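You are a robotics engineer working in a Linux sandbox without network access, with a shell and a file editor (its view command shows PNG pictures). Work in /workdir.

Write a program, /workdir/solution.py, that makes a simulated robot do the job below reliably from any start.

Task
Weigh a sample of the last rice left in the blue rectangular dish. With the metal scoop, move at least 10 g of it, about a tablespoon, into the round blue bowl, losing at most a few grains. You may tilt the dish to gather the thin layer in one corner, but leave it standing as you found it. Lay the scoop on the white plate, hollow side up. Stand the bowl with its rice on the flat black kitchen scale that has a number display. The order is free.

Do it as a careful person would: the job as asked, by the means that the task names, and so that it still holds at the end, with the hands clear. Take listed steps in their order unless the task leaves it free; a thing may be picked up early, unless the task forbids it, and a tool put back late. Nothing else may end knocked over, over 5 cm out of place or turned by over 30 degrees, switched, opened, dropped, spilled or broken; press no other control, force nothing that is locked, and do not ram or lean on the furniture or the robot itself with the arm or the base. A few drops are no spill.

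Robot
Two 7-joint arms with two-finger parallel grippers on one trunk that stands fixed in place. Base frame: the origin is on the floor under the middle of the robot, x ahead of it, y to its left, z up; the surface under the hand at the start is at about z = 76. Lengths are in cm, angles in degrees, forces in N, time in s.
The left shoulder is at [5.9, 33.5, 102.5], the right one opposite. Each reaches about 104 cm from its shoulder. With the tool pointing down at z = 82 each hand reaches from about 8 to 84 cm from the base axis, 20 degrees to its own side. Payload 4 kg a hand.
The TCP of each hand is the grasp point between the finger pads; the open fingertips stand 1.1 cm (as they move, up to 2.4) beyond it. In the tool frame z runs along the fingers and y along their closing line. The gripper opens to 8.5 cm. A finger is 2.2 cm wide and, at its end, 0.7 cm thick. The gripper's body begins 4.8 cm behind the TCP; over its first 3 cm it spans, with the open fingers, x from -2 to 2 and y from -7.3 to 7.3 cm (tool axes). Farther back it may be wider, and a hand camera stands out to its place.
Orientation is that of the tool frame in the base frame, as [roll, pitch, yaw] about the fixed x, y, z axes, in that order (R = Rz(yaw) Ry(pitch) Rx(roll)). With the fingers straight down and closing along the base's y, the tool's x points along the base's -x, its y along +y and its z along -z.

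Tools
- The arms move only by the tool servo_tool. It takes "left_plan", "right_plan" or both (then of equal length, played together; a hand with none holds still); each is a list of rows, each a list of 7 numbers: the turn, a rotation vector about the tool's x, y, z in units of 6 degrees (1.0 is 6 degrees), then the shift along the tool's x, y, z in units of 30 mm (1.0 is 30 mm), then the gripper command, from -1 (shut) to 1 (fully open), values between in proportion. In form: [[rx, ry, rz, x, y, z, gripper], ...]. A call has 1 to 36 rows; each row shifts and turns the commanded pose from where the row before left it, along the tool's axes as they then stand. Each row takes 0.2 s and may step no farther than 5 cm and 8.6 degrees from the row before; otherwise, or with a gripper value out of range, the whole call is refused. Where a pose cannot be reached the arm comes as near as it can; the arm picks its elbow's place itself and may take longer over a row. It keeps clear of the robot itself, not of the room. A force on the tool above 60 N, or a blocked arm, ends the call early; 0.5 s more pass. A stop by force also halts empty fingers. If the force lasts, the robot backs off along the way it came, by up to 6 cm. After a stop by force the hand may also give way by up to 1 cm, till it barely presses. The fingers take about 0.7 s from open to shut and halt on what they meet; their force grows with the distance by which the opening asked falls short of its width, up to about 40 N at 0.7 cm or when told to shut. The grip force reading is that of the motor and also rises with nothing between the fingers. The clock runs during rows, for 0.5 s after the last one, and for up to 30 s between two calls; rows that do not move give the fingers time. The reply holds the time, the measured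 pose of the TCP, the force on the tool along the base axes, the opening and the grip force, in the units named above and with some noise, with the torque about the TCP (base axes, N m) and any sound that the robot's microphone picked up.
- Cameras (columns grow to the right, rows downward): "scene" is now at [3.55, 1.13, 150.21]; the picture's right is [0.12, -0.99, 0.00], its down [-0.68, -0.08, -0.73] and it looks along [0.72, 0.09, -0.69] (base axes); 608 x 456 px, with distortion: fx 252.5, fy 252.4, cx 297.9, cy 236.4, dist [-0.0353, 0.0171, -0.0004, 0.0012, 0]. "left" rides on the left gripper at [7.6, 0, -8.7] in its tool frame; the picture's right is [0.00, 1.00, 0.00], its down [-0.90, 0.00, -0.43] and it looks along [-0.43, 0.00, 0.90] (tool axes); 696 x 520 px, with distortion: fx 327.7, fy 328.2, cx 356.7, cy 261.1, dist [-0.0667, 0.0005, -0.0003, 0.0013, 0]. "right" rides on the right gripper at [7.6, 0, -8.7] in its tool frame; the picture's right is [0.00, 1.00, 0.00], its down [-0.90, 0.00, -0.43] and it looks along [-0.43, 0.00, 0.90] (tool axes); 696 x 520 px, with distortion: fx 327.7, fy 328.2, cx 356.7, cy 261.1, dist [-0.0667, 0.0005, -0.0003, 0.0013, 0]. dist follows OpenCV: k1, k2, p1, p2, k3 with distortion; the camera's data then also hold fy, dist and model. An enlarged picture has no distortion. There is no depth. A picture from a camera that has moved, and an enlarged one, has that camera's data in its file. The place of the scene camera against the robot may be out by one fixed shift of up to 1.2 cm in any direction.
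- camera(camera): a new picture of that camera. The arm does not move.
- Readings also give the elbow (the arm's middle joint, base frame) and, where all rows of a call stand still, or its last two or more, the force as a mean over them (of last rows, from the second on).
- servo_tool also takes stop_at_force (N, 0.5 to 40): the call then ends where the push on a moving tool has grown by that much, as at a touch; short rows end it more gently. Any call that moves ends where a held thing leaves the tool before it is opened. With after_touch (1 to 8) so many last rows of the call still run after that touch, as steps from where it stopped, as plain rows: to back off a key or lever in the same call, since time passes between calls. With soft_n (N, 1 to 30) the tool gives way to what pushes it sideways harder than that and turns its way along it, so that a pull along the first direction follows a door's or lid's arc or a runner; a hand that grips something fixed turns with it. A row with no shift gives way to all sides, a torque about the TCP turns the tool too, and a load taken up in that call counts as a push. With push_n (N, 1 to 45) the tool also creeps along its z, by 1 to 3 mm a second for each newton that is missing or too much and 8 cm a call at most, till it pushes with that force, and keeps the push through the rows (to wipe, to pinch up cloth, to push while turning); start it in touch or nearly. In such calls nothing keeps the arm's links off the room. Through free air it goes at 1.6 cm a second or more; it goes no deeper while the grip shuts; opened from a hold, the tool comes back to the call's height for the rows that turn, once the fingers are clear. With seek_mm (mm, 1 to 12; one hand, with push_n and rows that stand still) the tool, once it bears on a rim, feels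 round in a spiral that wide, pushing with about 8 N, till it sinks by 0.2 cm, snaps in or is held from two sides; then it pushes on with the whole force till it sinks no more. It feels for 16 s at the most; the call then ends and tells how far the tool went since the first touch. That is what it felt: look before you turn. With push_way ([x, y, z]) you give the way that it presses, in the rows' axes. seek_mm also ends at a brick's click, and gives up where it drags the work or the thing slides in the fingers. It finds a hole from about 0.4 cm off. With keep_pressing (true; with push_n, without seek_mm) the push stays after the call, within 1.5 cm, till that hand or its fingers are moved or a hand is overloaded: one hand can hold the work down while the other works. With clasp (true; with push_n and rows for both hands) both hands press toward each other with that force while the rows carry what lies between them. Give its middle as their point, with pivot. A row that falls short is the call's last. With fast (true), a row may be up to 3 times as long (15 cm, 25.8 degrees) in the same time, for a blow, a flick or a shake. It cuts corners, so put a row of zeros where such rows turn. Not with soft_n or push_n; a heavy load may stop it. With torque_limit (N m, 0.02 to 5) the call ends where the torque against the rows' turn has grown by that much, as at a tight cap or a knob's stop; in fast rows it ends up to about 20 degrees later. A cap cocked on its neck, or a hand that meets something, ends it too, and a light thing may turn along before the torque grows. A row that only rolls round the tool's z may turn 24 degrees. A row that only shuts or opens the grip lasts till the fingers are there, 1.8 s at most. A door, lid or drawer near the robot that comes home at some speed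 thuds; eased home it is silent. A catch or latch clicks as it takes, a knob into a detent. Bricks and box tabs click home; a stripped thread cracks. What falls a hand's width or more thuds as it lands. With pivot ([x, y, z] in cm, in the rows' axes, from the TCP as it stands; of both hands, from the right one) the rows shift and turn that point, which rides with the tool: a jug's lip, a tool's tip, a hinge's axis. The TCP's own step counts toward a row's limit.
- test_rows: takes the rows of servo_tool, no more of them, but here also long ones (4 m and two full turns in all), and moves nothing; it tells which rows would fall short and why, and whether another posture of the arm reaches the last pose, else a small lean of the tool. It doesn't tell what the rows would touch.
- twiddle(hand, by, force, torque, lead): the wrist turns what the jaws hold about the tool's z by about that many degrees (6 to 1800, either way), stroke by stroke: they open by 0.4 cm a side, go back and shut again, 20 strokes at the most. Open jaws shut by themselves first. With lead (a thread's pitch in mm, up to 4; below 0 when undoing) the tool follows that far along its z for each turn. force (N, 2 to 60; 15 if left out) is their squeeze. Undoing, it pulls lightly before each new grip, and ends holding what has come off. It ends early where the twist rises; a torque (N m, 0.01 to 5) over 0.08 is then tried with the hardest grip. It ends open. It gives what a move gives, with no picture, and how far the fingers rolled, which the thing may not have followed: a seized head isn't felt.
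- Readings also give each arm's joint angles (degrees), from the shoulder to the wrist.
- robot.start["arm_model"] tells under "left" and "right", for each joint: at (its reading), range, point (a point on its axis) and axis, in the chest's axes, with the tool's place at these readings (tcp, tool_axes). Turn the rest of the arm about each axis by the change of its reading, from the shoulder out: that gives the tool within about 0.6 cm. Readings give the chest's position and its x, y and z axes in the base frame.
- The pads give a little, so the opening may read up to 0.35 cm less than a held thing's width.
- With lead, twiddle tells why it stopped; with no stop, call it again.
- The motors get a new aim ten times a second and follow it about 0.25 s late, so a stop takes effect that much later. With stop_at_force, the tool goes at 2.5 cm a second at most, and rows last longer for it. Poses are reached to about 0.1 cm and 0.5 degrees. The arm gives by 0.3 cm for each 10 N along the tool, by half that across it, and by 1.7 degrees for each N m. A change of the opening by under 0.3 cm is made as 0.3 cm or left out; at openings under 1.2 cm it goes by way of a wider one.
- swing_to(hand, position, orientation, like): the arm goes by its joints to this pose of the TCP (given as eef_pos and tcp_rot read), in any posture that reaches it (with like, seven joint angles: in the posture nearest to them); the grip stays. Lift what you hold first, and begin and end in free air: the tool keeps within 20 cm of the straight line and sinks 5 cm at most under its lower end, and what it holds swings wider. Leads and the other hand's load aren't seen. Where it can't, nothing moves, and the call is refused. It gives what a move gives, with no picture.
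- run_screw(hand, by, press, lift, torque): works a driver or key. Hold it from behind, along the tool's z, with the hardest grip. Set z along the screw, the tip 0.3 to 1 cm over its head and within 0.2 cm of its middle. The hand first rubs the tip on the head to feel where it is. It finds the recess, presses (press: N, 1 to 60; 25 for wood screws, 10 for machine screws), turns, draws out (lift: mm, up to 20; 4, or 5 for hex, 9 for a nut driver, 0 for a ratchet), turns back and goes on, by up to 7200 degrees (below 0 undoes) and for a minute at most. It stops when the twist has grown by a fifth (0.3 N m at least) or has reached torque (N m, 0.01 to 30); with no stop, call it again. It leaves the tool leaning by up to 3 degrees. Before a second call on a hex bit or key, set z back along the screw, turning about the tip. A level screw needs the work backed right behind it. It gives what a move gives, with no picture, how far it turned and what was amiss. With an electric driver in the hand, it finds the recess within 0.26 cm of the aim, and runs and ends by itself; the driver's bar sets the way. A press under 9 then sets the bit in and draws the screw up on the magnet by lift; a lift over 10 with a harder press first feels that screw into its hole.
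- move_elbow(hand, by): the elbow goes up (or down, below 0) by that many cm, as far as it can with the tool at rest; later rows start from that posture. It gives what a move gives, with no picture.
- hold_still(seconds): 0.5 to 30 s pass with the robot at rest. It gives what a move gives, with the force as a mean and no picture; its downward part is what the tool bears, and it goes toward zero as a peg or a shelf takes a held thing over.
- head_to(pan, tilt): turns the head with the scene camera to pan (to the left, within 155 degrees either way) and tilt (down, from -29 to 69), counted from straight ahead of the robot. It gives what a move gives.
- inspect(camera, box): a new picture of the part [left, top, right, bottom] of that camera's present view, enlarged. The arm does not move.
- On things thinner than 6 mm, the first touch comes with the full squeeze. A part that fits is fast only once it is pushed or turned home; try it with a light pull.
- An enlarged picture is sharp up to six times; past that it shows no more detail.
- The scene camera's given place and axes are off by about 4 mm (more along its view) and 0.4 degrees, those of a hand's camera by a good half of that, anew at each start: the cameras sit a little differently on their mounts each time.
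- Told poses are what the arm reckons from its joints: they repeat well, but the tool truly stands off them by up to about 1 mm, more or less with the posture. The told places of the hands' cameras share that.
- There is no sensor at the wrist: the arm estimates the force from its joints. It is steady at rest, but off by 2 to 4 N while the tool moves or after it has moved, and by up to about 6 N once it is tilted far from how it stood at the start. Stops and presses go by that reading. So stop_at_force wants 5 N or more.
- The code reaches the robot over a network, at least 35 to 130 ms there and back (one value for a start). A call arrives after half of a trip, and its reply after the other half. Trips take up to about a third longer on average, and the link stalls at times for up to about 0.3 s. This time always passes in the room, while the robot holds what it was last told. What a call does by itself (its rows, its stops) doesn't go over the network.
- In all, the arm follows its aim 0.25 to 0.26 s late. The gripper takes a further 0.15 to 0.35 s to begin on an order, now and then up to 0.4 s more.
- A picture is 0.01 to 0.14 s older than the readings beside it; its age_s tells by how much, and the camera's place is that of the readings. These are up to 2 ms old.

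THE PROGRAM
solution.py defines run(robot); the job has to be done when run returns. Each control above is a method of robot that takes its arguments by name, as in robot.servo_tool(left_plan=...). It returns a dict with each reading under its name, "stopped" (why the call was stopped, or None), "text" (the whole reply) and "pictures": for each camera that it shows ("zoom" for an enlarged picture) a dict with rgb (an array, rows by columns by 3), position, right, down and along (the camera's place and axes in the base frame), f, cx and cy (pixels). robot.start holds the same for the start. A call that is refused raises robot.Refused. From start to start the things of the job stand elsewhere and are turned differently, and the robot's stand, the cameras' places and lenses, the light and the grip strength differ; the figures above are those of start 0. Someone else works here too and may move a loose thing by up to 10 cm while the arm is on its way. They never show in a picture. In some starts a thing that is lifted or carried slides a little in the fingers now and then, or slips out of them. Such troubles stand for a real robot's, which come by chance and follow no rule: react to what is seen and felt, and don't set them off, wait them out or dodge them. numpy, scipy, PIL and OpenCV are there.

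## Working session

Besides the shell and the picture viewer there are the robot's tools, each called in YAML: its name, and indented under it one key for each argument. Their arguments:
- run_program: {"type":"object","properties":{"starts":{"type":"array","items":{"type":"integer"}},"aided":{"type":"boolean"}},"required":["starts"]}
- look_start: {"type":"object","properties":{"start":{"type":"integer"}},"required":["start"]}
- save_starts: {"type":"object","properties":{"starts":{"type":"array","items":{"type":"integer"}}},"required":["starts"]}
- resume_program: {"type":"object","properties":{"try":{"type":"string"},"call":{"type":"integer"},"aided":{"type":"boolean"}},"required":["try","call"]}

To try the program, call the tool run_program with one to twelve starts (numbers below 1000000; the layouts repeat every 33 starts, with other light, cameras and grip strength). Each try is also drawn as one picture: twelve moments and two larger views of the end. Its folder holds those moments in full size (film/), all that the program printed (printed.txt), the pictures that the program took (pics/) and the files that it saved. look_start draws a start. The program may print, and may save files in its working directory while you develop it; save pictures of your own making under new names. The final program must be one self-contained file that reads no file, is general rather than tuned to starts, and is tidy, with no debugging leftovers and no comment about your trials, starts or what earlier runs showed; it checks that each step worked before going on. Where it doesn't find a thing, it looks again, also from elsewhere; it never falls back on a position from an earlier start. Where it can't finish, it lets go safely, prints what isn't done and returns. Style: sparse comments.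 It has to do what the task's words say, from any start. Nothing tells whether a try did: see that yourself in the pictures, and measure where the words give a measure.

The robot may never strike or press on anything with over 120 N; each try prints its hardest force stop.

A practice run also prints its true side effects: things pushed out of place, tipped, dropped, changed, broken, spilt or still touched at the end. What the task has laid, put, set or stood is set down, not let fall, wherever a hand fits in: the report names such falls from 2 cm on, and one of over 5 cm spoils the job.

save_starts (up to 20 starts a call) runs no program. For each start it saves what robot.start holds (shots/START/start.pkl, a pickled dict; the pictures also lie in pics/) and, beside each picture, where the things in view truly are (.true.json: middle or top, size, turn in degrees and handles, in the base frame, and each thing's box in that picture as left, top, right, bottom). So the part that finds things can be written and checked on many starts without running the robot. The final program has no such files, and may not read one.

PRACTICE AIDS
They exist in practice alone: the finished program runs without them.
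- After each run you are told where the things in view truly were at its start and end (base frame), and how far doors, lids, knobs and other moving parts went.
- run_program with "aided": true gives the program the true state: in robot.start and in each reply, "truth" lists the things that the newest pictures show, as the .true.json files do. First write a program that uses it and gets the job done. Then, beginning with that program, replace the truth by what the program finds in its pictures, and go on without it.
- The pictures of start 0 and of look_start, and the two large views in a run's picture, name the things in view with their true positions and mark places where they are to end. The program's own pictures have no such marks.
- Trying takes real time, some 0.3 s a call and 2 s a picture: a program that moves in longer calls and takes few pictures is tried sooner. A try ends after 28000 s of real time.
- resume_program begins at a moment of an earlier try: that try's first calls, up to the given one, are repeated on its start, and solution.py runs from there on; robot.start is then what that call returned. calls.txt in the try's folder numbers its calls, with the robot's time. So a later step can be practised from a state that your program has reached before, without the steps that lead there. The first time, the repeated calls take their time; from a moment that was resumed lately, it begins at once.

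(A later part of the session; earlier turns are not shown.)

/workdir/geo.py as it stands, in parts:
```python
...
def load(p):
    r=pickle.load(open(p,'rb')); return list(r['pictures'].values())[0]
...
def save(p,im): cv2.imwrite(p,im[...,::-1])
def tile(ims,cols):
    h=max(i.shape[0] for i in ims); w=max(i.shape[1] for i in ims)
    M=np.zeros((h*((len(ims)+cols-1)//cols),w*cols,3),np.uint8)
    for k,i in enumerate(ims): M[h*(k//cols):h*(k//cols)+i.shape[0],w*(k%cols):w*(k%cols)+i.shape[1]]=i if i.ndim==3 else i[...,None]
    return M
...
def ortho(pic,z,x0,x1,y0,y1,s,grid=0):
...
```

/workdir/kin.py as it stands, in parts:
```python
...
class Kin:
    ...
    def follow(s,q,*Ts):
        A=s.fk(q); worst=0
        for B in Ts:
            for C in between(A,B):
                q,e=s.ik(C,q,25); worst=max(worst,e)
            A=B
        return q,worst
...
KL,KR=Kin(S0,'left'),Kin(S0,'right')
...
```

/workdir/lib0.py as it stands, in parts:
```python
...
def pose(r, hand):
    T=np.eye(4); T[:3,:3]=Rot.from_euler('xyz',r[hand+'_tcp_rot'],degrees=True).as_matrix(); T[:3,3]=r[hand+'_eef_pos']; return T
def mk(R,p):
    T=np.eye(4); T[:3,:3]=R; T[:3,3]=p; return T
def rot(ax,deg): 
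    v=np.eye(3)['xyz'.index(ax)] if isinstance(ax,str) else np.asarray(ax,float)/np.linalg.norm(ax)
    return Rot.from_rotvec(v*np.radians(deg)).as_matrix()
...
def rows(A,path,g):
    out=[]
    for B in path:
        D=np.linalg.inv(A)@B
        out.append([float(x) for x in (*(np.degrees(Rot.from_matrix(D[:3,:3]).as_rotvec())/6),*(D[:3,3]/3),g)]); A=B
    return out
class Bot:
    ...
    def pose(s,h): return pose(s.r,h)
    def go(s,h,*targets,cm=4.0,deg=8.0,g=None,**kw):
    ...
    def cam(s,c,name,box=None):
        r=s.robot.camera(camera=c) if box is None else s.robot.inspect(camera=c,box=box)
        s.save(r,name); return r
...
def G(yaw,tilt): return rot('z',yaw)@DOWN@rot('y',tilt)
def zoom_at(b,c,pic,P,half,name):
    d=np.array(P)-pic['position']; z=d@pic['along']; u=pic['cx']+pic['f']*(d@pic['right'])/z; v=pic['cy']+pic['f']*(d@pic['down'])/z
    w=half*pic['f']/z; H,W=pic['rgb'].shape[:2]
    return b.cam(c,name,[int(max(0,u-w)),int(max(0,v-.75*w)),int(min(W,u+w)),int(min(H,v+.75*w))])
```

View /workdir/start0/pics/000_scene.png

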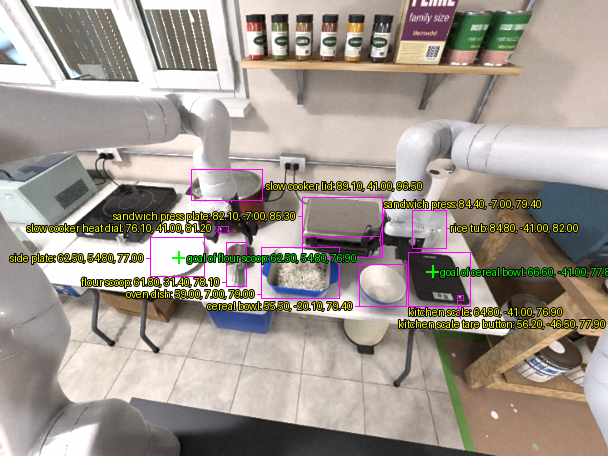

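```bash
cd /workdir && python3 - <<'E'
import json,pickle,numpy as np
for n in range(40):
    t=json.load(open(f'shots/{n}/pics/000_scene.true.json'))
    t=t['things'] if isinstance(t,dict) else t
    d={x['name']:x for x in t}
    s=pickle.load(open(f'shots/{n}/start.pkl','rb'))
    f=lambda k:('%5.1f %5.1f %4.0f'%(*d[k]['centre'][:2],d[k]['yaw']) if k in d else '   --')
    print(n,'| pl',f('side plate'),'| sc',f('flour scoop'),'| di',f('oven dish'),'| bo',f('cereal bowl'),'| ks',f('kitchen scale'),'| pr',f('sandwich press'),np.round(s['left_eef_pos']),np.round(s['right_eef_pos']))
print(t)
E
python3 - <<'E'
import sys; sys.path.insert(0,'/workdir')
from geo import *
ims=[]
for n in 'abcdefg':
    for p in ('','z'):
        ims.append(cv2.resize(load(f'/workdir/runs/007_start7/{p}{n}.pkl')['rgb'],(450,338)))
save('/workdir/v/a.png',tile(ims,4))
E
```

```text
0 | pl  62.5  54.8  -80 | sc  61.8  31.4 -165 | di  59.0   7.0   90 | bo  55.5 -20.1   74 | ks  64.8 -41.0  -90 | pr  84.4  -7.0  -90 [ 49.  24. 103.] [ 52. -17.  99.]
1 | pl  60.5  54.4  -17 | sc  65.0  30.8    2 | di  59.0  12.0   90 | bo  53.8 -12.1    1 | ks  64.8 -36.0  -90 | pr    -- [ 50.  22. 103.] [ 43. -16. 106.]
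2 | pl  63.2  58.3   86 | sc  63.1  33.6  -69 | di  59.0   7.0   90 | bo  55.1 -21.6  167 | ks    -- | pr    -- [ 48.  26. 107.] [ 44. -12. 107.]
3 | pl  58.9  45.7 -168 | sc  60.0  22.0  180 | di  59.0   2.0   90 | bo  60.0 -23.0  -87 | ks  64.8 -46.0  -90 | pr  84.4 -12.0  -90 [ 50.  22. 104.] [ 47. -27. 100.]
4 | pl  74.1  37.8   92 | sc  70.0  17.0 -180 | di  67.1  -4.4   82 | bo  66.0 -31.7    9 | ks    -- | pr    -- [ 45.  60. 109.] [ 45. -30. 109.]
5 | pl  60.2  56.0   50 | sc  63.8  29.3   25 | di  59.0   7.0   90 | bo  61.8 -22.2 -175 | ks  64.8 -41.0  -90 | pr  84.4  -7.0  -90 [ 49.  24. 105.] [ 50. -21. 100.]
6 | pl  64.5  45.2   -5 | sc  60.0  27.0 -180 | di  59.0   7.0   90 | bo  60.9 -23.0   84 | ks  64.8 -41.0  -90 | pr  84.4  -7.0  -90 [ 49.  24. 100.] [ 50. -21. 104.]
7 | pl  58.9  53.0  168 | sc  60.0  22.0 -180 | di  59.0   2.0   90 | bo  53.1 -20.6  180 | ks  64.8 -46.0  -90 | pr  84.4 -12.0  -90 [ 49.  24. 107.] [ 50. -21. 103.]
8 | pl  58.4  57.0   57 | sc  60.0  32.0  180 | di  59.0  12.0   90 | bo  54.5 -13.9  -18 | ks  64.8 -36.0  -90 | pr    -- [ 47.  27. 104.] [ 45. -12. 105.]
9 | pl  62.0  49.1 -142 | sc  55.6  28.5 -178 | di  59.0   7.0   90 | bo  55.8 -19.8  -86 | ks  64.8 -41.0  -90 | pr    -- [ 48.  26. 108.] [ 44. -14. 106.]
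10 | pl  55.4  46.8  -99 | sc  60.0  27.0 -180 | di  59.3   4.7   83 | bo  53.6 -18.7   90 | ks  64.8 -41.0  -90 | pr    -- [ 48.  25. 100.] [ 44. -15. 105.]
11 | pl  59.9  52.6  -38 | sc  60.0  27.0 -180 | di  59.0   7.0   90 | bo  58.4 -18.0  122 | ks  64.8 -41.0  -90 | pr    -- [ 43.  15. 106.] [ 49. -22. 106.]
12 | pl  57.1  51.8   97 | sc  60.0  32.0  180 | di  59.0  12.0   90 | bo  54.7 -14.5 -140 | ks  64.8 -36.0  -90 | pr    -- [ 48.  26. 105.] [ 45. -11. 104.]
13 | pl  60.4  55.6   -8 | sc  60.0  27.0 -180 | di  59.0   7.0   90 | bo  58.6 -19.6   52 | ks  64.8 -41.0  -90 | pr  84.4  -7.0  -90 [ 43.  16. 106.] [ 50. -20. 103.]
14 | pl  57.2  52.7   29 | sc  60.0  27.0  180 | di  59.0   7.0   90 | bo  57.9 -21.9    3 | ks  64.8 -41.0  -90 | pr    -- [ 43.  15. 107.] [ 48. -25. 101.]
15 | pl  59.5  66.4   79 | sc  64.2  42.2 -175 | di  59.0  12.0   90 | bo  60.5 -15.3 -162 | ks  64.8 -36.0  -90 | pr    -- [ 49.  23. 105.] [ 45.  -8. 104.]
16 | pl  58.0  41.0 -176 | sc  60.0  22.0  180 | di  59.0   2.0   90 | bo  58.0 -24.0   90 | ks  64.8 -46.0  -90 | pr  84.4 -12.0  -90 [50. 21. 99.] [ 50. -21.  98.]
17 | pl  66.2  45.2  -18 | sc  66.5  24.2  175 | di  61.0  -1.2   95 | bo  65.5 -26.5  173 | ks  69.8 -46.0  -90 | pr    -- [ 43.  16. 108.] [ 49. -24. 106.]
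18 | pl  58.1  54.9   60 | sc  62.0  33.5  -13 | di  59.0  12.0   90 | bo  55.7 -14.2   17 | ks  64.8 -36.0  -90 | pr  84.4  -2.0  -90 [ 54.  31. 100.] [ 53. -14. 101.]
19 | pl  61.7  46.5  -69 | sc  60.0  27.0 -180 | di  59.0   7.0   90 | bo  56.3 -20.6 -176 | ks  64.8 -41.0  -90 | pr    -- [ 50.  22. 100.] [ 49. -23. 104.]
20 | pl  63.0  45.6    7 | sc  61.3  29.0 -176 | di  59.0   7.0   90 | bo  57.7 -22.4  -80 | ks  64.8 -41.0  -90 | pr  84.4  -7.0  -90 [ 51.  20. 103.] [ 51. -17. 103.]
21 | pl  57.7  57.9   20 | sc  60.0  27.0 -180 | di  59.0   7.0   90 | bo  54.3 -20.6  -30 | ks  64.8 -41.0  -90 | pr  84.4  -7.0  -90 [ 54.  31. 100.] [ 52. -17.  99.]
22 | pl  63.8  57.9  167 | sc  60.0  32.0  180 | di  59.0  12.0   90 | bo  60.7 -12.9   14 | ks  64.8 -36.0  -90 | pr  84.4  -2.0  -90 [ 50.  22. 105.] [ 51. -19. 100.]
23 | pl  65.1  53.3   -1 | sc  60.0  22.0 -180 | di  59.0   2.0   90 | bo  53.9 -23.3    1 | ks  64.8 -46.0  -90 | pr  84.4 -12.0  -90 [ 52.  16. 100.] [ 50. -22. 102.]
24 | pl  57.3  61.8   52 | sc  56.8  38.4   21 | di  59.0  12.0   90 | bo  56.2 -12.9  -77 | ks  64.8 -36.0  -90 | pr    -- [56. 29. 98.] [ 45. -10. 107.]
25 | pl  58.5  51.8   52 | sc  60.0  32.0 -180 | di  59.0  12.0   90 | bo  58.0 -17.4  175 | ks  64.8 -36.0  -90 | pr    -- [55. 30. 99.] [ 43. -17. 108.]
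26 | pl  62.9  52.4   15 | sc  60.0  32.0 -180 | di  59.0  12.0   90 | bo  58.0 -14.0   90 | ks  64.8 -36.0  -90 | pr    -- [ 47.  28. 106.] [ 44. -13. 106.]
27 | pl  65.8  44.8  128 | sc  65.0  22.0 -180 | di  64.0   2.0   90 | bo  65.1 -27.4  -91 | ks  69.8 -46.0  -90 | pr    -- [ 51.  18. 104.] [ 47. -28. 108.]
28 | pl  61.1  51.3  -25 | sc  60.0  22.0  180 | di  59.0   2.0   90 | bo  53.6 -21.9   99 | ks  64.8 -46.0  -90 | pr  84.4 -12.0  -90 [ 50.  20. 101.] [ 50. -20.  98.]
29 | pl  59.3  57.2  -37 | sc  60.0  27.0  180 | di  59.0   7.0   90 | bo  57.8 -22.9    0 | ks  64.8 -41.0  -90 | pr  84.4  -7.0  -90 [ 43.  15. 108.] [ 50. -20.  98.]
30 | pl  70.3  46.1  177 | sc  65.8  26.4  172 | di  64.0   2.0   90 | bo  62.9 -22.9   88 | ks  69.8 -46.0  -90 | pr    -- [ 52.  15. 102.] [ 51. -29.  99.]
31 | pl  57.8  59.8   -1 | sc  61.3  36.1   56 | di  59.0   7.0   90 | bo  53.6 -16.3 -168 | ks    -- | pr    -- [56. 29. 98.] [ 43. -15. 108.]
32 | pl  59.1  52.7 -125 | sc  59.1  22.1   11 | di  59.0   2.0   90 | bo  62.0 -19.7    0 | ks  64.8 -46.0  -90 | pr  84.4 -12.0  -90 [ 49.  24. 103.] [ 51. -20. 105.]
33 | pl  62.5  54.8  -80 | sc  61.8  31.4 -165 | di  59.0   7.0   90 | bo  55.5 -20.1   74 | ks  64.8 -41.0  -90 | pr  84.4  -7.0  -90 [ 43.  16. 108.] [ 52. -17.  99.]
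34 | pl  60.5  54.4  -17 | sc  65.0  30.8    2 | di  59.0  12.0   90 | bo  53.8 -12.1    1 | ks  64.8 -36.0  -90 | pr    -- [ 48.  26. 105.] [ 50. -20. 105.]
35 | pl  63.2  58.3   86 | sc  63.1  33.6  -69 | di  59.0   7.0   90 | bo  55.1 -21.6  167 | ks  64.8 -41.0  -90 | pr  84.4  -7.0  -90 [ 48.  26. 106.] [ 51. -19. 100.]
36 | pl  58.9  45.7 -168 | sc  60.0  22.0 -180 | di  59.0   2.0   90 | bo  60.0 -23.0  -87 | ks  64.8 -46.0  -90 | pr  84.4 -12.0  -90 [ 43.  16. 108.] [ 49. -24. 100.]
37 | pl  74.1  37.8   92 | sc  70.0  17.0 -180 | di  67.1  -4.4   82 | bo  66.0 -31.7    9 | ks  74.8 -51.0  -90 | pr    -- [ 45.  11. 107.] [ 54. -32.  99.]
38 | pl  60.2  56.0   50 | sc  63.8  29.3   25 | di  59.0   7.0   90 | bo  61.8 -22.2 -175 | ks  64.8 -41.0  -90 | pr  84.4  -7.0  -90 [ 50.  21. 102.] [ 49. -22. 100.]
39 | pl  64.5  45.2   -5 | sc  60.0  27.0 -180 | di  59.0   7.0   90 | bo  60.9 -23.0   84 | ks  64.8 -41.0  -90 | pr  84.4  -7.0  -90 [ 49.  24. 101.] [ 51. -19. 105.]
[{'name': 'flour scoop', 'centre': [60.0, 27.0, 78.1], 'size': [21.9, 7.5, 4.1], 'yaw': -180.0, 'tilt': 0, 'foot_top_z': [76.0, 80.1], 'handles': [[53.4, 26.9, 78.5]], 'box': [205, 192, 233, 244]}, {'name': 'oven dish', 'centre': [59.0, 7.0, 79.0], 'size': [26.0, 18.0, 6.0], 'yaw': 90.0, 'tilt': 0, 'foot_top_z': [76.0, 82.0], 'handles': [[59.0, -5.2, 81.6], [59.0, 19.2, 81.6]], 'box': [236, 190, 323, 243]}, {'name': 'cereal bowl', 'centre': [60.9, -23.0, 79.4], 'size': [15.0, 14.8, 6.8], 'yaw': 84.0, 'tilt': 0, 'foot_top_z': [76.0, 82.8], 'box': [354, 190, 404, 231]}, {'name': 'side plate', 'centre': [64.5, 45.2, 77.0], 'size': [20.0, 19.7, 2.0], 'yaw': -5.0, 'tilt': 0, 'foot_top_z': [76.0, 78.0], 'box': [135, 183, 196, 228]}, {'name': 'kitchen scale pan', 'top': [66.6, -41.0, 77.8], 'size': [14.6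, 14.0], 'yaw': -90.0}, {'name': 'sandwich press switch', 'centre': [70.7, -18.0, 78.8], 'handles': [[70.5, -18.0, 78.1]], 'moves': 'turns', 'axis': [0.0, -1.0, 0.0], 'pivot': [70.9, -18.0, 78.8], 'now': -7.0, 'shut_open': [-7.0, 7.0]}, {'name': 'slow cooker heat dial', 'centre': [76.1, 41.0, 81.2], 'handles': [[76.2, 41.0, 81.2]], 'moves': 'turns', 'axis': [-1.0, 0.0, 0.0], 'pivot': [77.1, 41.0, 81.2], 'now': 210.0, 'shut_open': [210.0, 0.0]}, {'name': 'kitchen scale', 'centre': [64.8, -41.0, 76.9], 'size': [17.0, 22.0, 1.8], 'yaw': -90.0, 'tilt': 0, 'foot_top_z': [76.0, 77.8], 'box': [398, 186, 463, 240]}, {'name': 'kitchen scale tare button', 'centre': [56.2, -46.5, 77.9], 'handles': [[56.2, -46.5, 78.1]], 'moves': 'slides', 'axis': [0.0, 0.0, -1.0], 'now': -0.0, 'shut_open': [0.0, 0.2], 'box': [451, 230, 457, 235]}, {'name': 'sandwich press plate', 'centre': [82.1, -7.0, 85.3], 'handles': [[66.1, -7.0, 84.5]], 'moves': 'turns', 'axis': [0.0, 1.0, 0.0], 'pivot': [96.2, -7.0, 83.1], 'now': -0.0, 'shut_open': [0.0, 100.0], 'box': [279, 128, 368, 194]}, {'name': 'sandwich press', 'centre': [84.4, -7.0, 79.4], 'size': [30.0, 26.3, 6.7], 'yaw': -90.0, 'tilt': 0, 'foot_top_z': [76.0, 82.7], 'box': [280, 175, 369, 194]}, {'name': 'slow cooker lid', 'centre': [89.1, 41.0, 96.5], 'size': [29.0, 23.6, 6.3], 'yaw': -90.0, 'tilt': 0, 'foot_top_z': [93.3, 99.6], 'handles': [[89.1, 41.0, 98.8]], 'box': [138, 97, 226, 137]}]
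```

View /workdir/v/a.png

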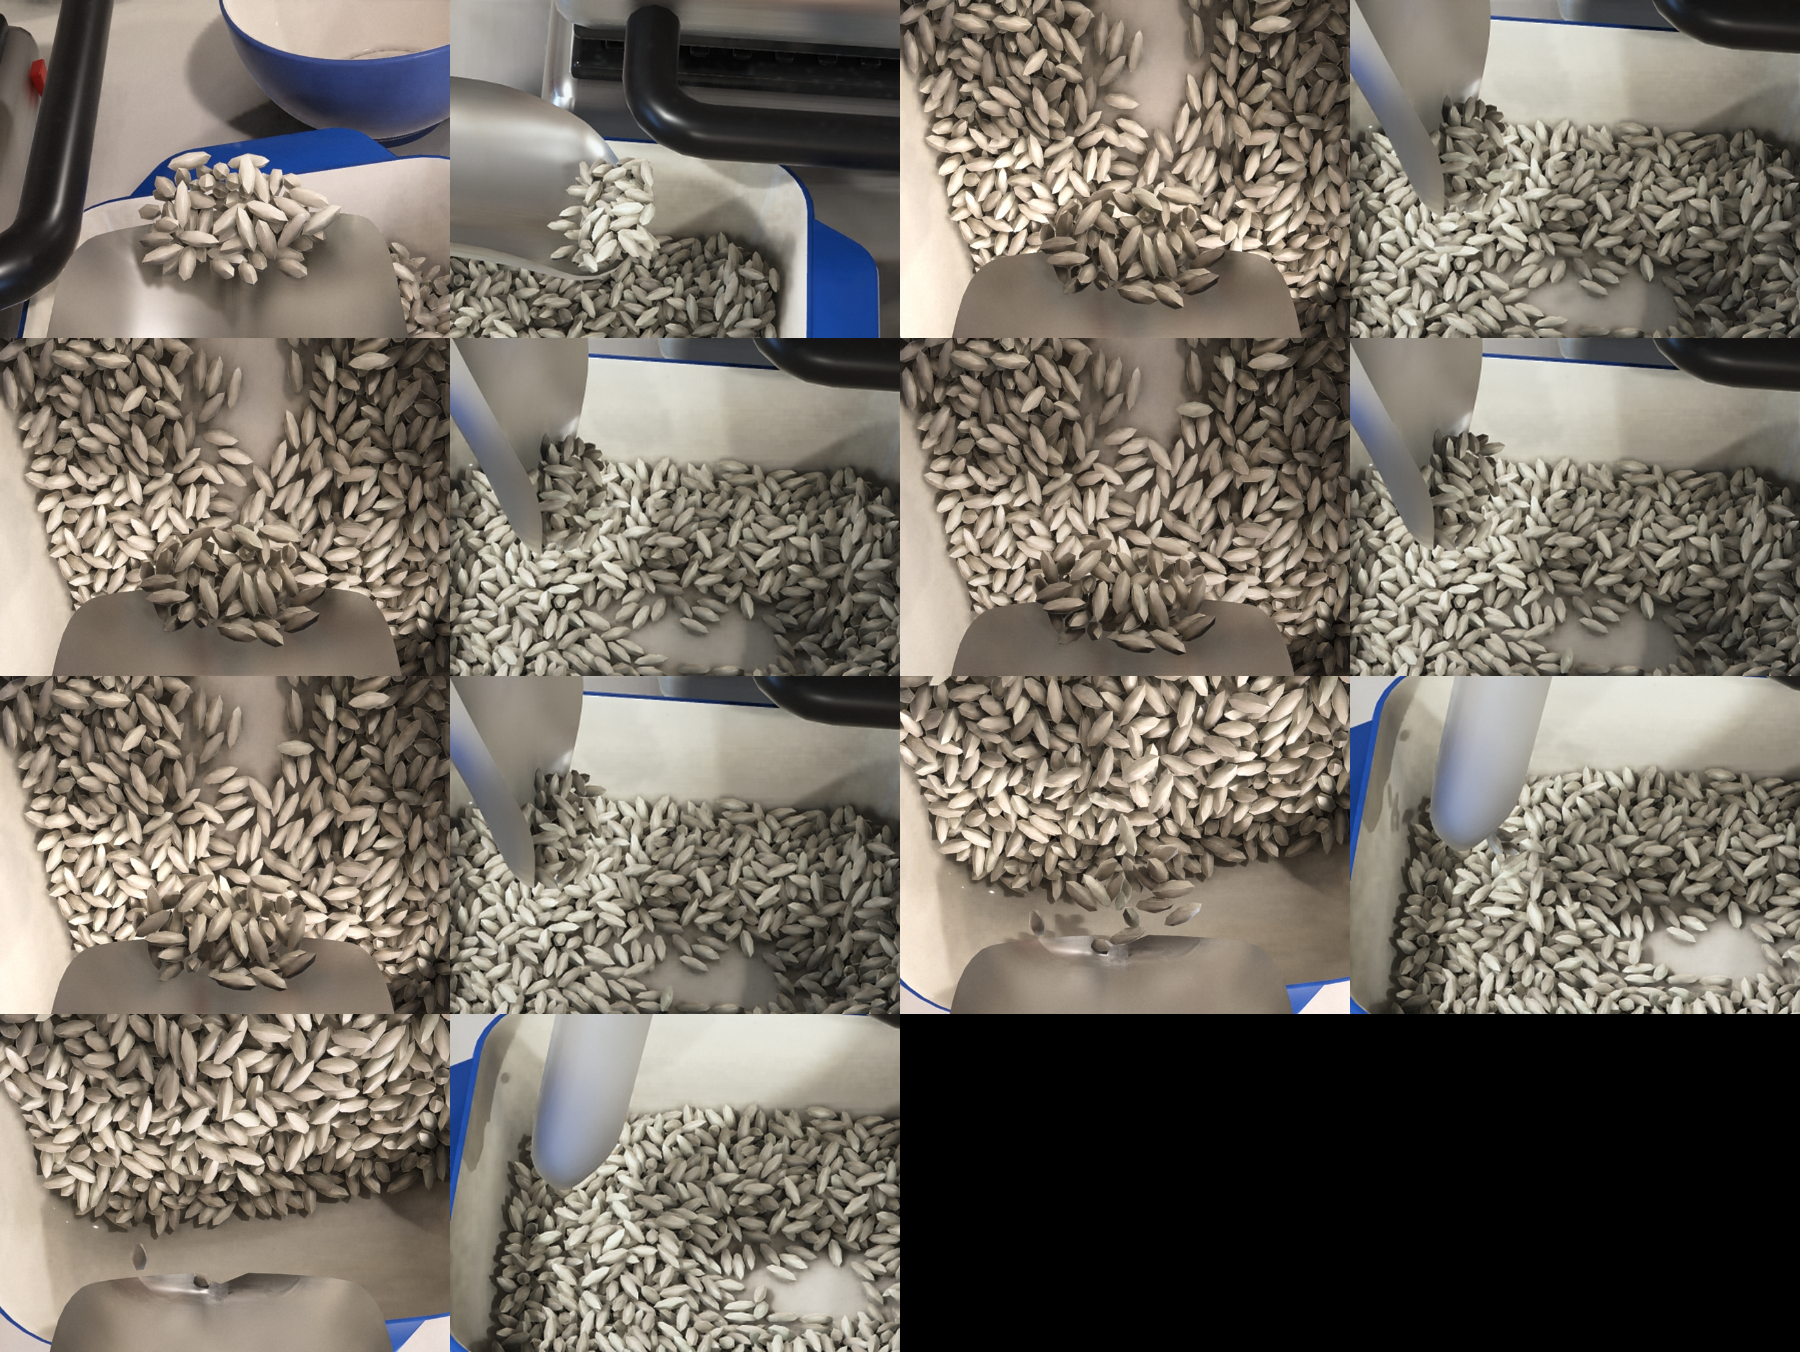

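```bash
cd /workdir && cat runs/005_start7/printed.txt | cut -c1-220 | head -40; cat runs/005_start7/calls.txt | head -20; python3 - <<'E'
import sys; sys.path.insert(0,'/workdir')
from geo import *
ims=[]
for n in (32,22,3,4):
    s=pickle.load(open(f'/workdir/shots/{n}/start.pkl','rb'))
    ims.append(ortho(s['pictures']['right'],84.5,44,84,-50,14,14,4))
save('/workdir/v/a.png',tile(ims,2))
zs=set()
for n in range(40):
    t=json.load(open(f'/workdir/shots/{n}/pics/000_scene.true.json')); t=t['things'] if isinstance(t,dict) else t
    zs|={(x['name'],tuple(x.get('foot_top_z',())),tuple(x.get('size',()))) for x in t}
for z in sorted(zs): print(z)
E
```

```text
go left [54.75 21.92 78.65] err [0.05 0.03 0.  ] 0.2 F [-0.1, -0.3, -0.3] open 4.72 None [] t 7.0 real 29.4 [40.0, 53.6, 21.3, 140.4, -10.9, -58.0, -24.3]
grip left 2.05 27.7 None
go left [57.77 21.97 88.73] err [ 0.12 -0.02 -0.03] 0.2 F [-0.9, -0.1, -1.4] open 2.05 None [] t 10.6 real 12.3 [42.0, 33.4, 27.0, 135.4, -9.8, -34.7, -15.2]
    flour scoop [63.1, 22.2, 88.1] -179.0 0 [[56.5, 22.0, 88.5]]
go left [58.78 16.98 96.52] err [-0.01  0.1   0.06] 0.2 F [-0.2, 1.1, 0.5] open 2.05 None [] t 14.5 real 23.9 [-28.0, 52.4, -76.2, 82.1, 42.9, 67.5, 51.8]
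    flour scoop [59.0, 12.9, 93.0] 90.0 37 [[58.8, 18.1, 97.0]]
go left [58.96 15.5  91.97] err [-0.04 -0.08  0.  ] 0.0 F [0.1, 0.2, -0.6] open 2.05 None [] t 15.5 real 6.4 [-20.3, 52.8, -69.0, 83.1, 47.6, 66.0, 46.9]
go left [58.81 14.91 89.55] err [ 0.08  0.04 -0.08] 0.3 F [0.5, 1.4, 2.6] open 2.05 None [] t 16.9 real 12.6 [-19.8, 54.7, -68.3, 85.2, 50.0, 63.2, 44.7]
    flour scoop [59.0, 11.3, 85.6] 90.0 43 [[58.8, 16.0, 90.2]]
go left [58.84  8.75 84.01] err [-0.29  0.06 -0.11] 0.3 F [-0.3, 6.9, 1.9] open 2.05 None [] t 20.3 real 37.3 [-27.7, 69.0, -72.8, 92.9, 51.4, 41.3, 47.3]
    flour scoop [59.0, 3.8, 81.9] 90.0 21 [[58.8, 10.0, 84.2]]
    oven dish [59.0, 2.0, 79.0] 90.0 0 [[59.0, -10.2, 81.6], [59.0, 14.2, 81.6]]
go left [58.85  9.97 85.14] err [0.12 0.03 0.25] 0.3 F [-0.5, 3.0, -1.0] open 2.0 None [] t 23.4 real 31.4 [-42.8, 95.3, -86.9, 93.9, 44.7, 38.2, 69.6]
    flour scoop [59.2, 4.6, 84.3] 91.0 15 [[58.8, 11.2, 84.6]]
    oven dish [59.0, 2.0, 79.0] 90.0 0 [[59.0, -10.2, 81.6], [59.0, 14.2, 81.6]]
go right [ 44.54 -20.61  86.51] err [-0.01  0.01 -0.03] 0.3 F [2.6, -0.5, -0.1] open 3.85 None [] t 26.5 real 22.4 [16.5, 20.2, -7.4, 125.5, 25.6, 20.8, 43.9]
go right [ 46.08 -20.68  81.6 ] err [-0.08  0.05  0.12] 0.4 F [1.6, 0.1, 1.2] open 3.85 None [] t 27.8 real 8.6 [22.7, 28.1, 1.2, 126.3, 31.7, 11.5, 37.9]
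grip right 1.2 28.6 None
go right [ 45.9  -20.61  84.57] err [-0.01 -0.13  0.1 ] 0.8 F [1.4, 0.3, -4.0] open 1.2 None [] t 30.2 real 9.5 [16.3, 24.1, -6.6, 124.1, 27.9, 18.8, 42.7]
    cereal bowl [53.0, -20.6, 82.0] 179.0 3 None
go right [ 59.75 -46.07  83.86] err [-0.07  0.37 -0.37] 1.4 F [-0.1, -0.7, 4.3] open 1.15 None [] t 33.3 real 27.0 [-33.1, 39.0, -25.1, 101.1, 24.9, 26.5, 84.8]
    cereal bowl [67.1, -46.0, 81.2] 176.0 1 None
grip right 3.8 0.3 None
go right [ 45.63 -46.02  95.38] err [-0.11  0.07  0.12] 1.3 F [0.5, 0.0, 1.1] open 3.8 None [] t 37.6 real 17.3 [-51.6, 29.0, -49.0, 97.4, 23.1, 65.8, 136.1]
1 7.0 s servo_tool
2 8.9 s servo_tool
3 8.9 s camera
4 10.6 s servo_tool
5 10.7 s camera
6 14.5 s servo_tool
7 14.5 s camera
8 15.5 s servo_tool
9 16.9 s servo_tool
10 16.9 s camera
11 20.3 s servo_tool
12 20.4 s camera
13 20.4 s inspect
14 23.4 s servo_tool
15 23.5 s camera
16 23.5 s inspect
17 26.5 s servo_tool
18 26.6 s camera
19 27.8 s servo_tool
20 29.1 s servo_tool
('cereal bowl', (76.0, 82.8), (15.0, 14.8, 6.8))
('flour scoop', (76.0, 80.1), (21.9, 7.5, 4.1))
('induction plate heat dial', (), ())
('kitchen scale', (76.0, 77.8), (17.0, 22.0, 1.8))
('kitchen scale pan', (), (14.6, 14.0))
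('kitchen scale tare button', (), ())
('oven dish', (76.0, 82.0), (26.0, 18.0, 6.0))
('rice tub', (76.0, 88.0), (9.6, 9.4, 12.0))
('sandwich press', (76.0, 82.7), (30.0, 26.3, 6.7))
('sandwich press plate', (), ())
('sandwich press switch', (), ())
('side plate', (76.0, 78.0), (20.0, 19.7, 2.0))
('slow cooker', (76.0, 94.0), (35.6, 23.6, 18.0))
('slow cooker heat dial', (), ())
('slow cooker lid', (93.3, 99.6), (29.0, 23.6, 6.3))
```

View /workdir/v/a.png

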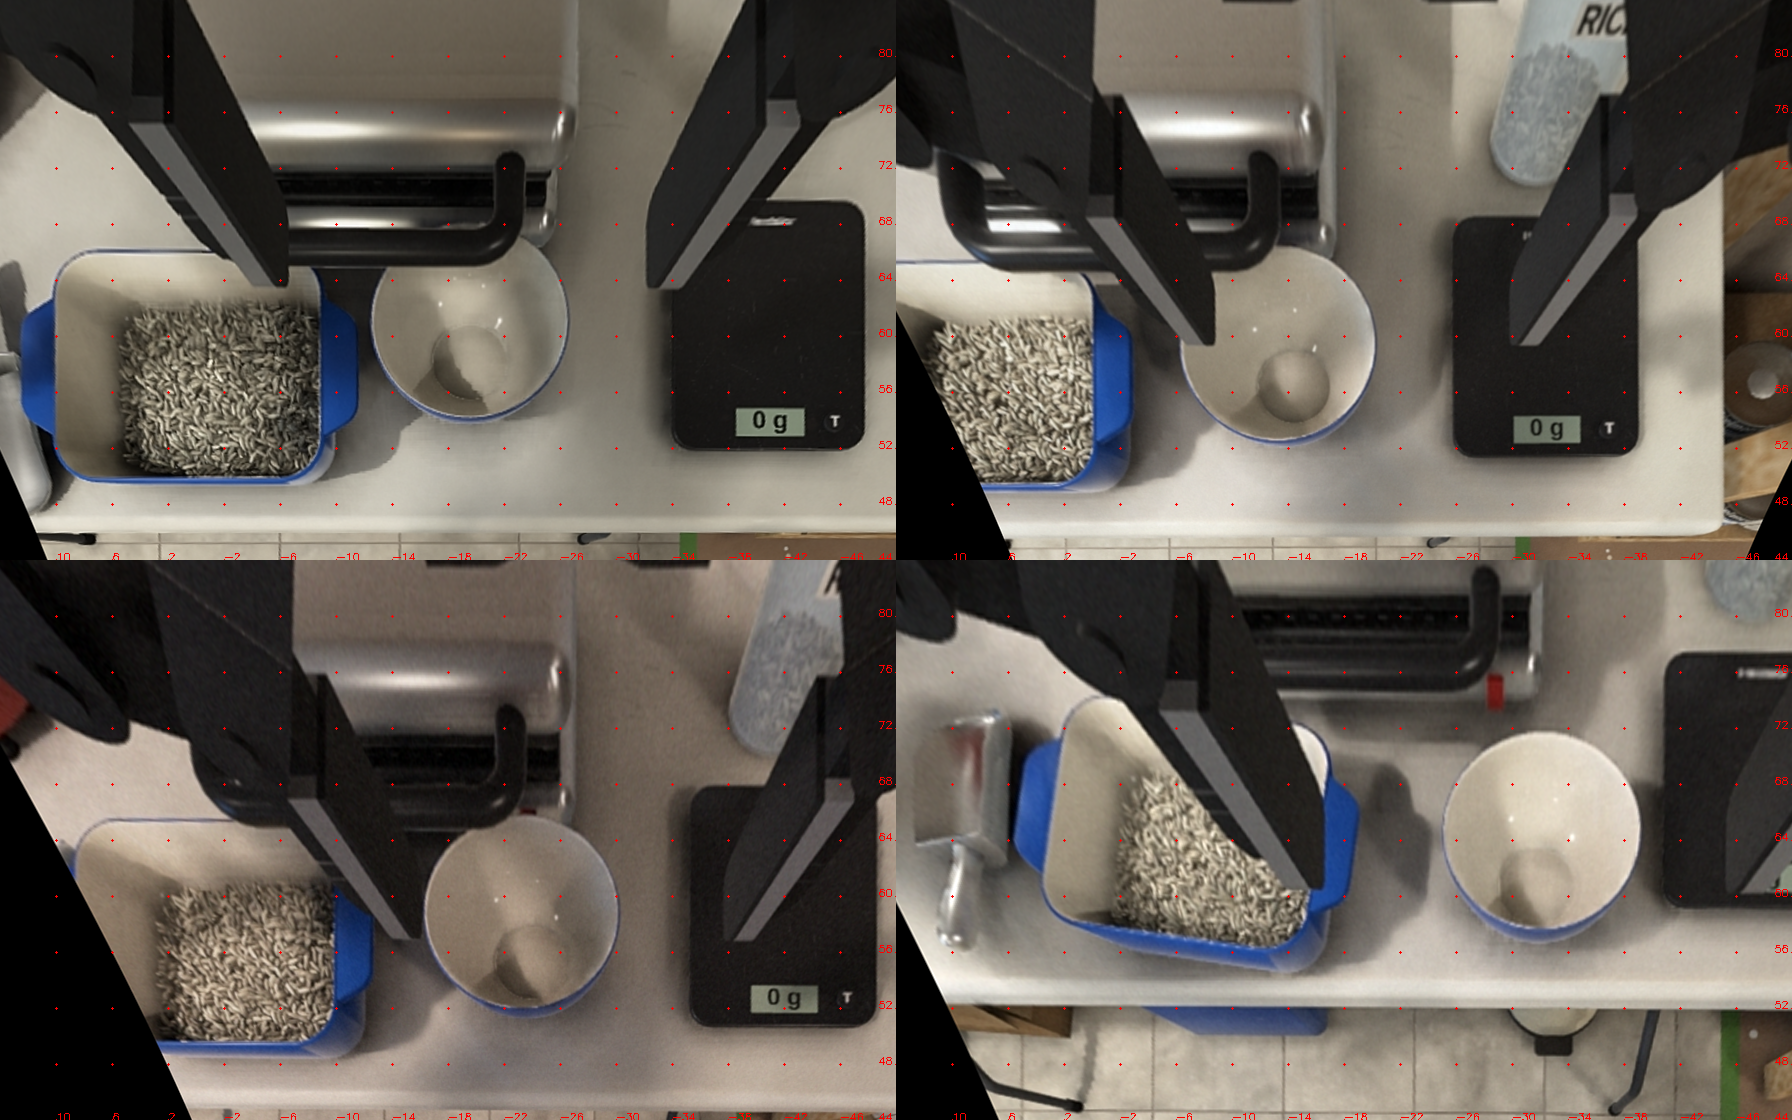

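```bash
cd /workdir && cat > body.py <<'E'
LIP=np.array([13.4,0,0])
def S(lip,az,pitch,roll=0):
    R=rot('z',az)@rot('y',pitch)@rot('x',roll); return mk(R,np.array(lip,float)-R@LIP)
def spin(lip,az,delta,phi):
    R=rot('z',az)@rot('y',90-delta)@rot('x',phi)@rot('y',-27.6); return mk(R,np.array(lip,float)-R@LIP)
gam=52; R0=G(180,gam); gp=np.array([57.75-2.4,22-0.05,78.12]); tcp=gp-R0[:,2]*0.8
TS=mk(rot('x',-10),[57.75,22-0.45,76.03]); TG=mk(R0,tcp); H=np.linalg.inv(TS)@TG
def run(robot):
    b=Bot(robot); b.g['left']=-1; SP=robot.camera(camera='scene')['pictures']['scene']
    bo=np.array([53.1,-20.6,76]); az=-49; de=40
    def look(n):
        b.cam('left',n); zoom_at(b,'scene',SP,bo+[0,0,6],12,'z'+n)
    b.go('right',mk(G(-60,0),[42,-48,100]),cm=4.9,deg=8.5)
    b.go('left',S(bo+[0,0,10],az,8)@H,cm=2,deg=4); look('a')
    b.go('left',spin(bo+[0,0,5],az,de,0)@H,cm=2,deg=4); 
    A=b.pose('left')
    for sg in (1,-1):
        print(sg,robot.test_rows(left_plan=rows(A,[spin(bo+[0,0,4],az,de,sg*p)@H for p in range(10,181,10)],-1))['text'])
    for k,ph in enumerate([(20,40,60),(80,90),(100,110),(130,),(150,)]):
        b.go('left',*[spin(bo+[0,0,4],az,de,SG*p)@H for p in ph],cm=3,deg=8); look('bcdef'[k])
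SG=1
E
cat lib0.py body.py > solution.py; python3 - <<'E'
import sys; sys.path.insert(0,'/workdir')
from kin import *
exec(open('/workdir/body.py').read())
np.set_printoptions(precision=0,suppress=True,linewidth=150)
for bo in ([53.1,-20.6,76],[66,-31.7,76],[53.8,-12,76],[62,-22,76]):
  bo=np.array(bo); az=np.degrees(np.arctan2(bo[1]-33.5,bo[0]-5.9))
  for sg in (1,-1):
    q=np.array([-42.8, 95.3, -86.9, 93.9, 44.7, 38.2, 69.6])
    q,e=KL.follow(q,S(bo+[0,0,10],az,8)@H,spin(bo+[0,0,5],az,40,0)@H); print(bo,sg,q,round(e,2))
    for p in (45,90,120,150,170):
        T=spin(bo+[0,0,4],az,40,sg*p); q,e=KL.follow(q,T@H); print('    ',p,q,round(e,2),'g',np.round(-T[2,:3]*100),'back',T[:3,3]-bo,'tcp',(T@H)[:3,3]-bo)
E
```

```text
[ 53. -21.  76.] 1 [ 81.  33.  41. 109. -47.  19.  45.] 0.01
     45 [ 71.  32.  27. 114. -30.   1.  76.] 0.0 g [ 47. -45. -76.] back [-4. 11. 10.] tcp [-6. 12. 14.]
     90 [ 62.  31.  19. 115.  -4. -11.  98.] 0.0 g [ 68. -64. -35.] back [-0. 10. 13.] tcp [-3. 11. 16.]
     120 [ 58.  30.  17. 114.  15. -15. 111.] 0.0 g [ 83. -56.  -7.] back [ 1.  7. 15.] tcp [-2.  9. 18.]
     150 [ 56.  30.  17. 112.  39. -18. 118.] 0.0 g [ 94. -32.  14.] back [ 0.  5. 17.] tcp [-2.  7. 19.]
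     170 [ 58.  31.  20. 110.  57. -20. 120.] 0.0 g [ 97. -11.  21.] back [-1.  3. 17.] tcp [-3.  5. 19.]
[ 53. -21.  76.] -1 [ 81.  33.  41. 109. -47.  19.  45.] 0.01
     45 [ 82.  36.  45. 105. -62.  31.  15.] 0.0 g [ 47.  45. -76.] back [-11.   5.  10.] tcp [-11.   7.  14.]
     90 [ 79.  36.  46. 104. -76.  38. -16.] 0.0 g [ 68.  64. -35.] back [-10.   2.  13.] tcp [-11.   4.  16.]
     120 [ 76.  36.  46. 105. -87.  38. -34.] 0.0 g [83. 56. -7.] back [-8.  0. 15.] tcp [-9.  3. 18.]
     150 [ 74.  35.  44. 107. -99.  36. -52.] 0.0 g [94. 32. 14.] back [-5.  1. 17.] tcp [-6.  3. 19.]
     170 [  73.   35.   43.  109. -107.   34.  -63.] 0.0 g [97. 11. 21.] back [-3.  2. 17.] tcp [-5.  4. 19.]
[ 66. -32.  76.] 1 [ 60.  48.  19.  71. -12.  33.  11.] 0.0
     45 [58. 47. 15. 77.  6. 20. 41.] 0.0 g [ 47. -45. -76.] back [-4. 11. 10.] tcp [-6. 12. 14.]
     90 [52. 46.  9. 79. 26. 10. 69.] 0.0 g [ 68. -64. -35.] back [-1. 10. 13.] tcp [-3. 11. 16.]
     120 [45. 47. -0. 78. 41.  6. 90.] 0.0 g [ 83. -56.  -7.] back [ 0.  8. 15.] tcp [-2.  9. 18.]
     150 [ 34.  49. -19.  75.  56.  10. 114.] 0.0 g [ 94. -32.  14.] back [-0.  5. 17.] tcp [-3.  7. 19.]
     170 [ 23.  56. -44.  72.  74.  21. 130.] 0.0 g [ 97. -11.  21.] back [-1.  3. 17.] tcp [-3.  5. 19.]
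[ 66. -32.  76.] -1 [ 60.  48.  19.  71. -12.  33.  11.] 0.0
     45 [ 59.  50.  21.  66. -29.  40. -19.] 0.0 g [ 47.  45. -76.] back [-11.   5.  10.] tcp [-12.   7.  14.]
     90 [ 57.  51.  23.  63. -45.  41. -51.] 0.0 g [ 68.  64. -35.] back [-10.   1.  13.] tcp [-11.   4.  16.]
     120 [ 56.  51.  24.  65. -55.  37. -71.] 0.0 g [83. 56. -7.] back [-8.  0. 15.] tcp [-9.  3. 18.]
     150 [ 56.  50.  25.  68. -65.  32. -90.] 0.0 g [94. 32. 14.] back [-5.  0. 17.] tcp [-6.  3. 19.]
     170 [  57.   50.   26.   71.  -72.   28. -103.] 0.0 g [97. 11. 21.] back [-3.  1. 17.] tcp [-5.  4. 19.]
[ 54. -12.  76.] 1 [  36.   25.  -16.  118. -118.  -17.  124.] 0.01
     45 [ 38.  26. -12. 123. -73. -19. 125.] 0.0 g [ 47. -45. -76.] back [-5. 11. 10.] tcp [-7. 12. 14.]
     90 [ 46.  25.   4. 125. -25. -18. 123.] 0.0 g [ 68. -64. -35.] back [-1. 10. 13.] tcp [-4. 11. 16.]
     120 [ 50.  25.  13. 125.   6. -20. 122.] 0.0 g [ 83. -56.  -7.] back [-0.  8. 15.] tcp [-3.  9. 18.]
     150 [ 56.  26.  23. 123.  36. -24. 123.] 0.0 g [ 94. -32.  14.] back [-0.  5. 17.] tcp [-3.  7. 19.]
     170 [ 62.  27.  33. 121.  53. -28. 124.] 0.0 g [ 97. -11.  21.] back [-1.  3. 17.] tcp [-4.  5. 19.]
[ 54. -12.  76.] -1 [  36.   25.  -16.  118. -118.  -17.  124.] 0.01
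     45 [  20.   30.  -37.  114. -122.  -20.   88.] 0.0 g [ 47.  45. -76.] back [-11.   4.  10.] tcp [-12.   6.  14.]
     90 [  10.   33.  -47.  112. -120.  -16.   46.] 0.0 g [ 68.  64. -35.] back [-10.   1.  13.] tcp [-11.   3.  16.]
     120 [  12.   30.  -39.  113. -117.   -6.   14.] 0.0 g [83. 56. -7.] back [-8. -0. 15.] tcp [-9.  2. 18.]
     150 [  28.   26.  -14.  116. -122.   10.  -13.] 0.0 g [94. 32. 14.] back [-5.  0. 17.] tcp [-7.  3. 19.]
     170 [  42.   25.    5.  118. -128.   18.  -30.] 0.0 g [97. 11. 21.] back [-3.  1. 17.] tcp [-5.  4. 19.]
[ 62 -22  76] 1 [ 68.  39.  31.  95. -30.  23.  28.] 0.01
     45 [ 63.  38.  25. 100. -11.   8.  56.] 0.0 g [ 47. -45. -76.] back [-5. 11. 10.] tcp [-7. 12. 14.]
     90 [ 57.  37.  20. 101.  12.  -3.  81.] 0.0 g [ 68. -64. -35.] back [-1. 10. 13.] tcp [-4. 11. 16.]
     120 [ 52.  37.  15. 100.  30.  -8.  95.] 0.0 g [ 83. -56.  -7.] back [ 0.  8. 15.] tcp [-3.  9. 18.]
     150 [ 46.  37.   8.  98.  51. -10. 108.] 0.0 g [ 94. -32.  14.] back [-0.  5. 17.] tcp [-3.  7. 19.]
     170 [ 40.  37.  -0.  95.  69.  -8. 112.] 0.0 g [ 97. -11.  21.] back [-1.  3. 17.] tcp [-4.  5. 19.]
[ 62 -22  76] -1 [ 68.  39.  31.  95. -30.  23.  28.] 0.01
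     45 [ 67.  40.  34.  90. -47.  32.  -1.] 0.0 g [ 47.  45. -76.] back [-11.   5.  10.] tcp [-12.   6.  14.]
     90 [ 65.  41.  35.  89. -64.  36. -30.] 0.0 g [ 68.  64. -35.] back [-10.   1.  13.] tcp [-11.   3.  16.]
     120 [ 63.  41.  35.  89. -75.  35. -48.] 0.0 g [83. 56. -7.] back [-8. -0. 15.] tcp [-9.  2. 18.]
     150 [ 62.  40.  34.  92. -87.  32. -65.] 0.0 g [94. 32. 14.] back [-5.  0. 17.] tcp [-7.  3. 19.]
     170 [ 61.  40.  33.  94. -96.  29. -76.] 0.0 g [97. 11. 21.] back [-3.  1. 17.] tcp [-5.  4. 19.]
```

```bash
cd /workdir && sed -i 's/^SG=1/SG=-1/; s/(130,),(150,)\]/(130,),(150,),(175,)]/; s/bcdef/bcdefg/' body.py && cat lib0.py body.py > solution.py
```

```text
(no output)
```

resume_program:
  try: "005_start7"
  call: 14
  aided: true

```text
start 7: the program ran to its end; ended at 41 s after 26 calls; force stops 0; side effects: scoop tipped; scoop is still touched; picture: runs/008_start7/film.png
truly, at the start (base frame, cm): flour scoop middle [60.0, 22.0, 78.1], turned -180.0 degrees; oven dish middle [59.0, 2.0, 79.0], turned 90.0 degrees; cereal bowl middle [53.1, -20.6, 79.4], turned 180.0 degrees; side plate middle [58.9, 53.0, 77.0], turned 168.0 degrees; kitchen scale pan top [66.6, -46.0, 77.8], turned -90.0 degrees; sandwich press switch middle [70.7, -23.0, 78.8], turned to -7.0 degrees (shut -7.0, open 7.0); sandwich press plate middle [82.1, -12.0, 85.3], turned to -0.0 degrees (shut 0.0, open 100.0); kitchen scale middle [64.8, -46.0, 76.9], turned -90.0 degrees; slow cooker heat dial middle [76.1, 36.0, 81.2], turned to 210.0 degrees (shut 210.0, open 0.0); kitchen scale tare button middle [56.2, -51.5, 77.9], slid to -0.0 (shut 0.0, open 0.2); sandwich press middle [84.4, -12.0, 79.4], turned -90.0 degrees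; slow cooker lid middle [89.1, 36.0, 96.5], turned -90.0 degrees
truly, at the end (base frame, cm): flour scoop middle [49.5, -17.0, 90.4], turned 161.0 degrees; oven dish middle [59.0, 2.0, 79.0], turned 90.0 degrees; cereal bowl middle [53.8, -19.2, 79.4], turned -134.0 degrees; kitchen scale pan top [66.6, -46.0, 77.8], turned -90.0 degrees; kitchen scale tare button middle [56.2, -51.5, 77.9], slid to -0.0 (shut 0.0, open 0.2); sandwich press switch middle [70.7, -23.0, 78.8], turned to -7.0 degrees (shut -7.0, open 7.0); kitchen scale middle [64.8, -46.0, 76.9], turned -90.0 degrees; sandwich press plate middle [82.1, -12.0, 85.3], turned to -0.0 degrees (shut 0.0, open 100.0); sandwich press middle [84.4, -12.0, 79.4], turned -90.0 degrees
truly, parts that move: sandwich press switch turns from -7 (shut) to 7 (open) degrees: -7 at the start, -7 to -7 on the way, -7 at the end; sandwich press plate turns from 0 (shut) to 100 (open) degrees: -0 at the start, -0 to -0 on the way, -0 at the end; slow cooker heat dial turns from 210 (shut) to 0 (open) degrees: 210 at the start, 210 to 210 on the way, 210 at the end; kitchen scale tare button slides from 0 (shut) to 2 (open) mm: -0 at the start, -0 to -0 on the way, -0 at the end
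go right [ 42.04 -48.03 100.05] err [-0.05  0.02 -0.05] 0.2 F [0.9, 0.3, 0.4] open 8.53 None [] t 26.4 real 26.5 [-50.8, 17.4, -36.4, 98.3, 10.9, 67.7, 131.6]
go left [42.56 -8.6  90.85] err [-0.06  0.03 -0.03] 0.1 F [-0.2, 0.8, -1.9] open 1.95 None [] t 29.8 real 37.4 [52.2, 26.3, -2.2, 124.4, -36.1, -17.8, 39.6]
go left [43.75 -9.95 89.69] err [ 0.03  0.01 -0.  ] 0.5 F [-0.7, 0.4, 1.1] open 1.95 None [] t 31.4 real 13.6 [78.7, 32.4, 37.3, 109.2, -43.6, 17.4, 43.6]
1 every row is in reach
-1 every row is in reach
go left [ 41.66 -14.51  90.37] err [-0.01  0.02  0.05] 0.3 F [0.3, 0.2, -0.3] open 1.95 None [] t 33.8 real 25.3 [79.0, 35.0, 42.3, 104.5, -63.9, 31.7, 2.7]
go left [ 42.53 -16.41  92.11] err [ 0.07 -0.02 -0.01] 0.2 F [0.3, 0.9, 1.0] open 1.95 None [] t 35.5 real 16.9 [76.7, 35.3, 43.1, 103.5, -74.4, 36.0, -16.4]
go left [ 43.71 -17.33  93.27] err [0.02 0.06 0.05] 0.1 F [0.7, 1.7, 0.2] open 1.95 None [] t 37.0 real 14.7 [74.8, 35.0, 42.1, 103.9, -81.8, 36.0, -28.6]
go left [ 45.05 -17.53  94.24] err [ 0.02 -0.12 -0.02] 0.2 F [0.5, 1.0, 0.5] open 1.95 None [] t 38.4 real 12.9 [74.1, 34.9, 42.4, 105.2, -89.9, 35.7, -40.2]
go left [ 46.92 -17.31  95.08] err [0.01 0.12 0.01] 0.2 F [-0.1, 0.4, -1.0] open 1.95 None [] t 39.6 real 13.1 [72.0, 34.6, 40.8, 106.3, -97.3, 34.2, -51.8]
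go left [ 48.77 -16.27  95.43] err [ 0.04 -0.03  0.02] 0.5 F [-0.9, 0.6, -0.4] open 1.95 None [] t 41.2 real 15.8 [71.0, 34.2, 39.6, 108.8, -107.9, 31.4, -65.7]
```

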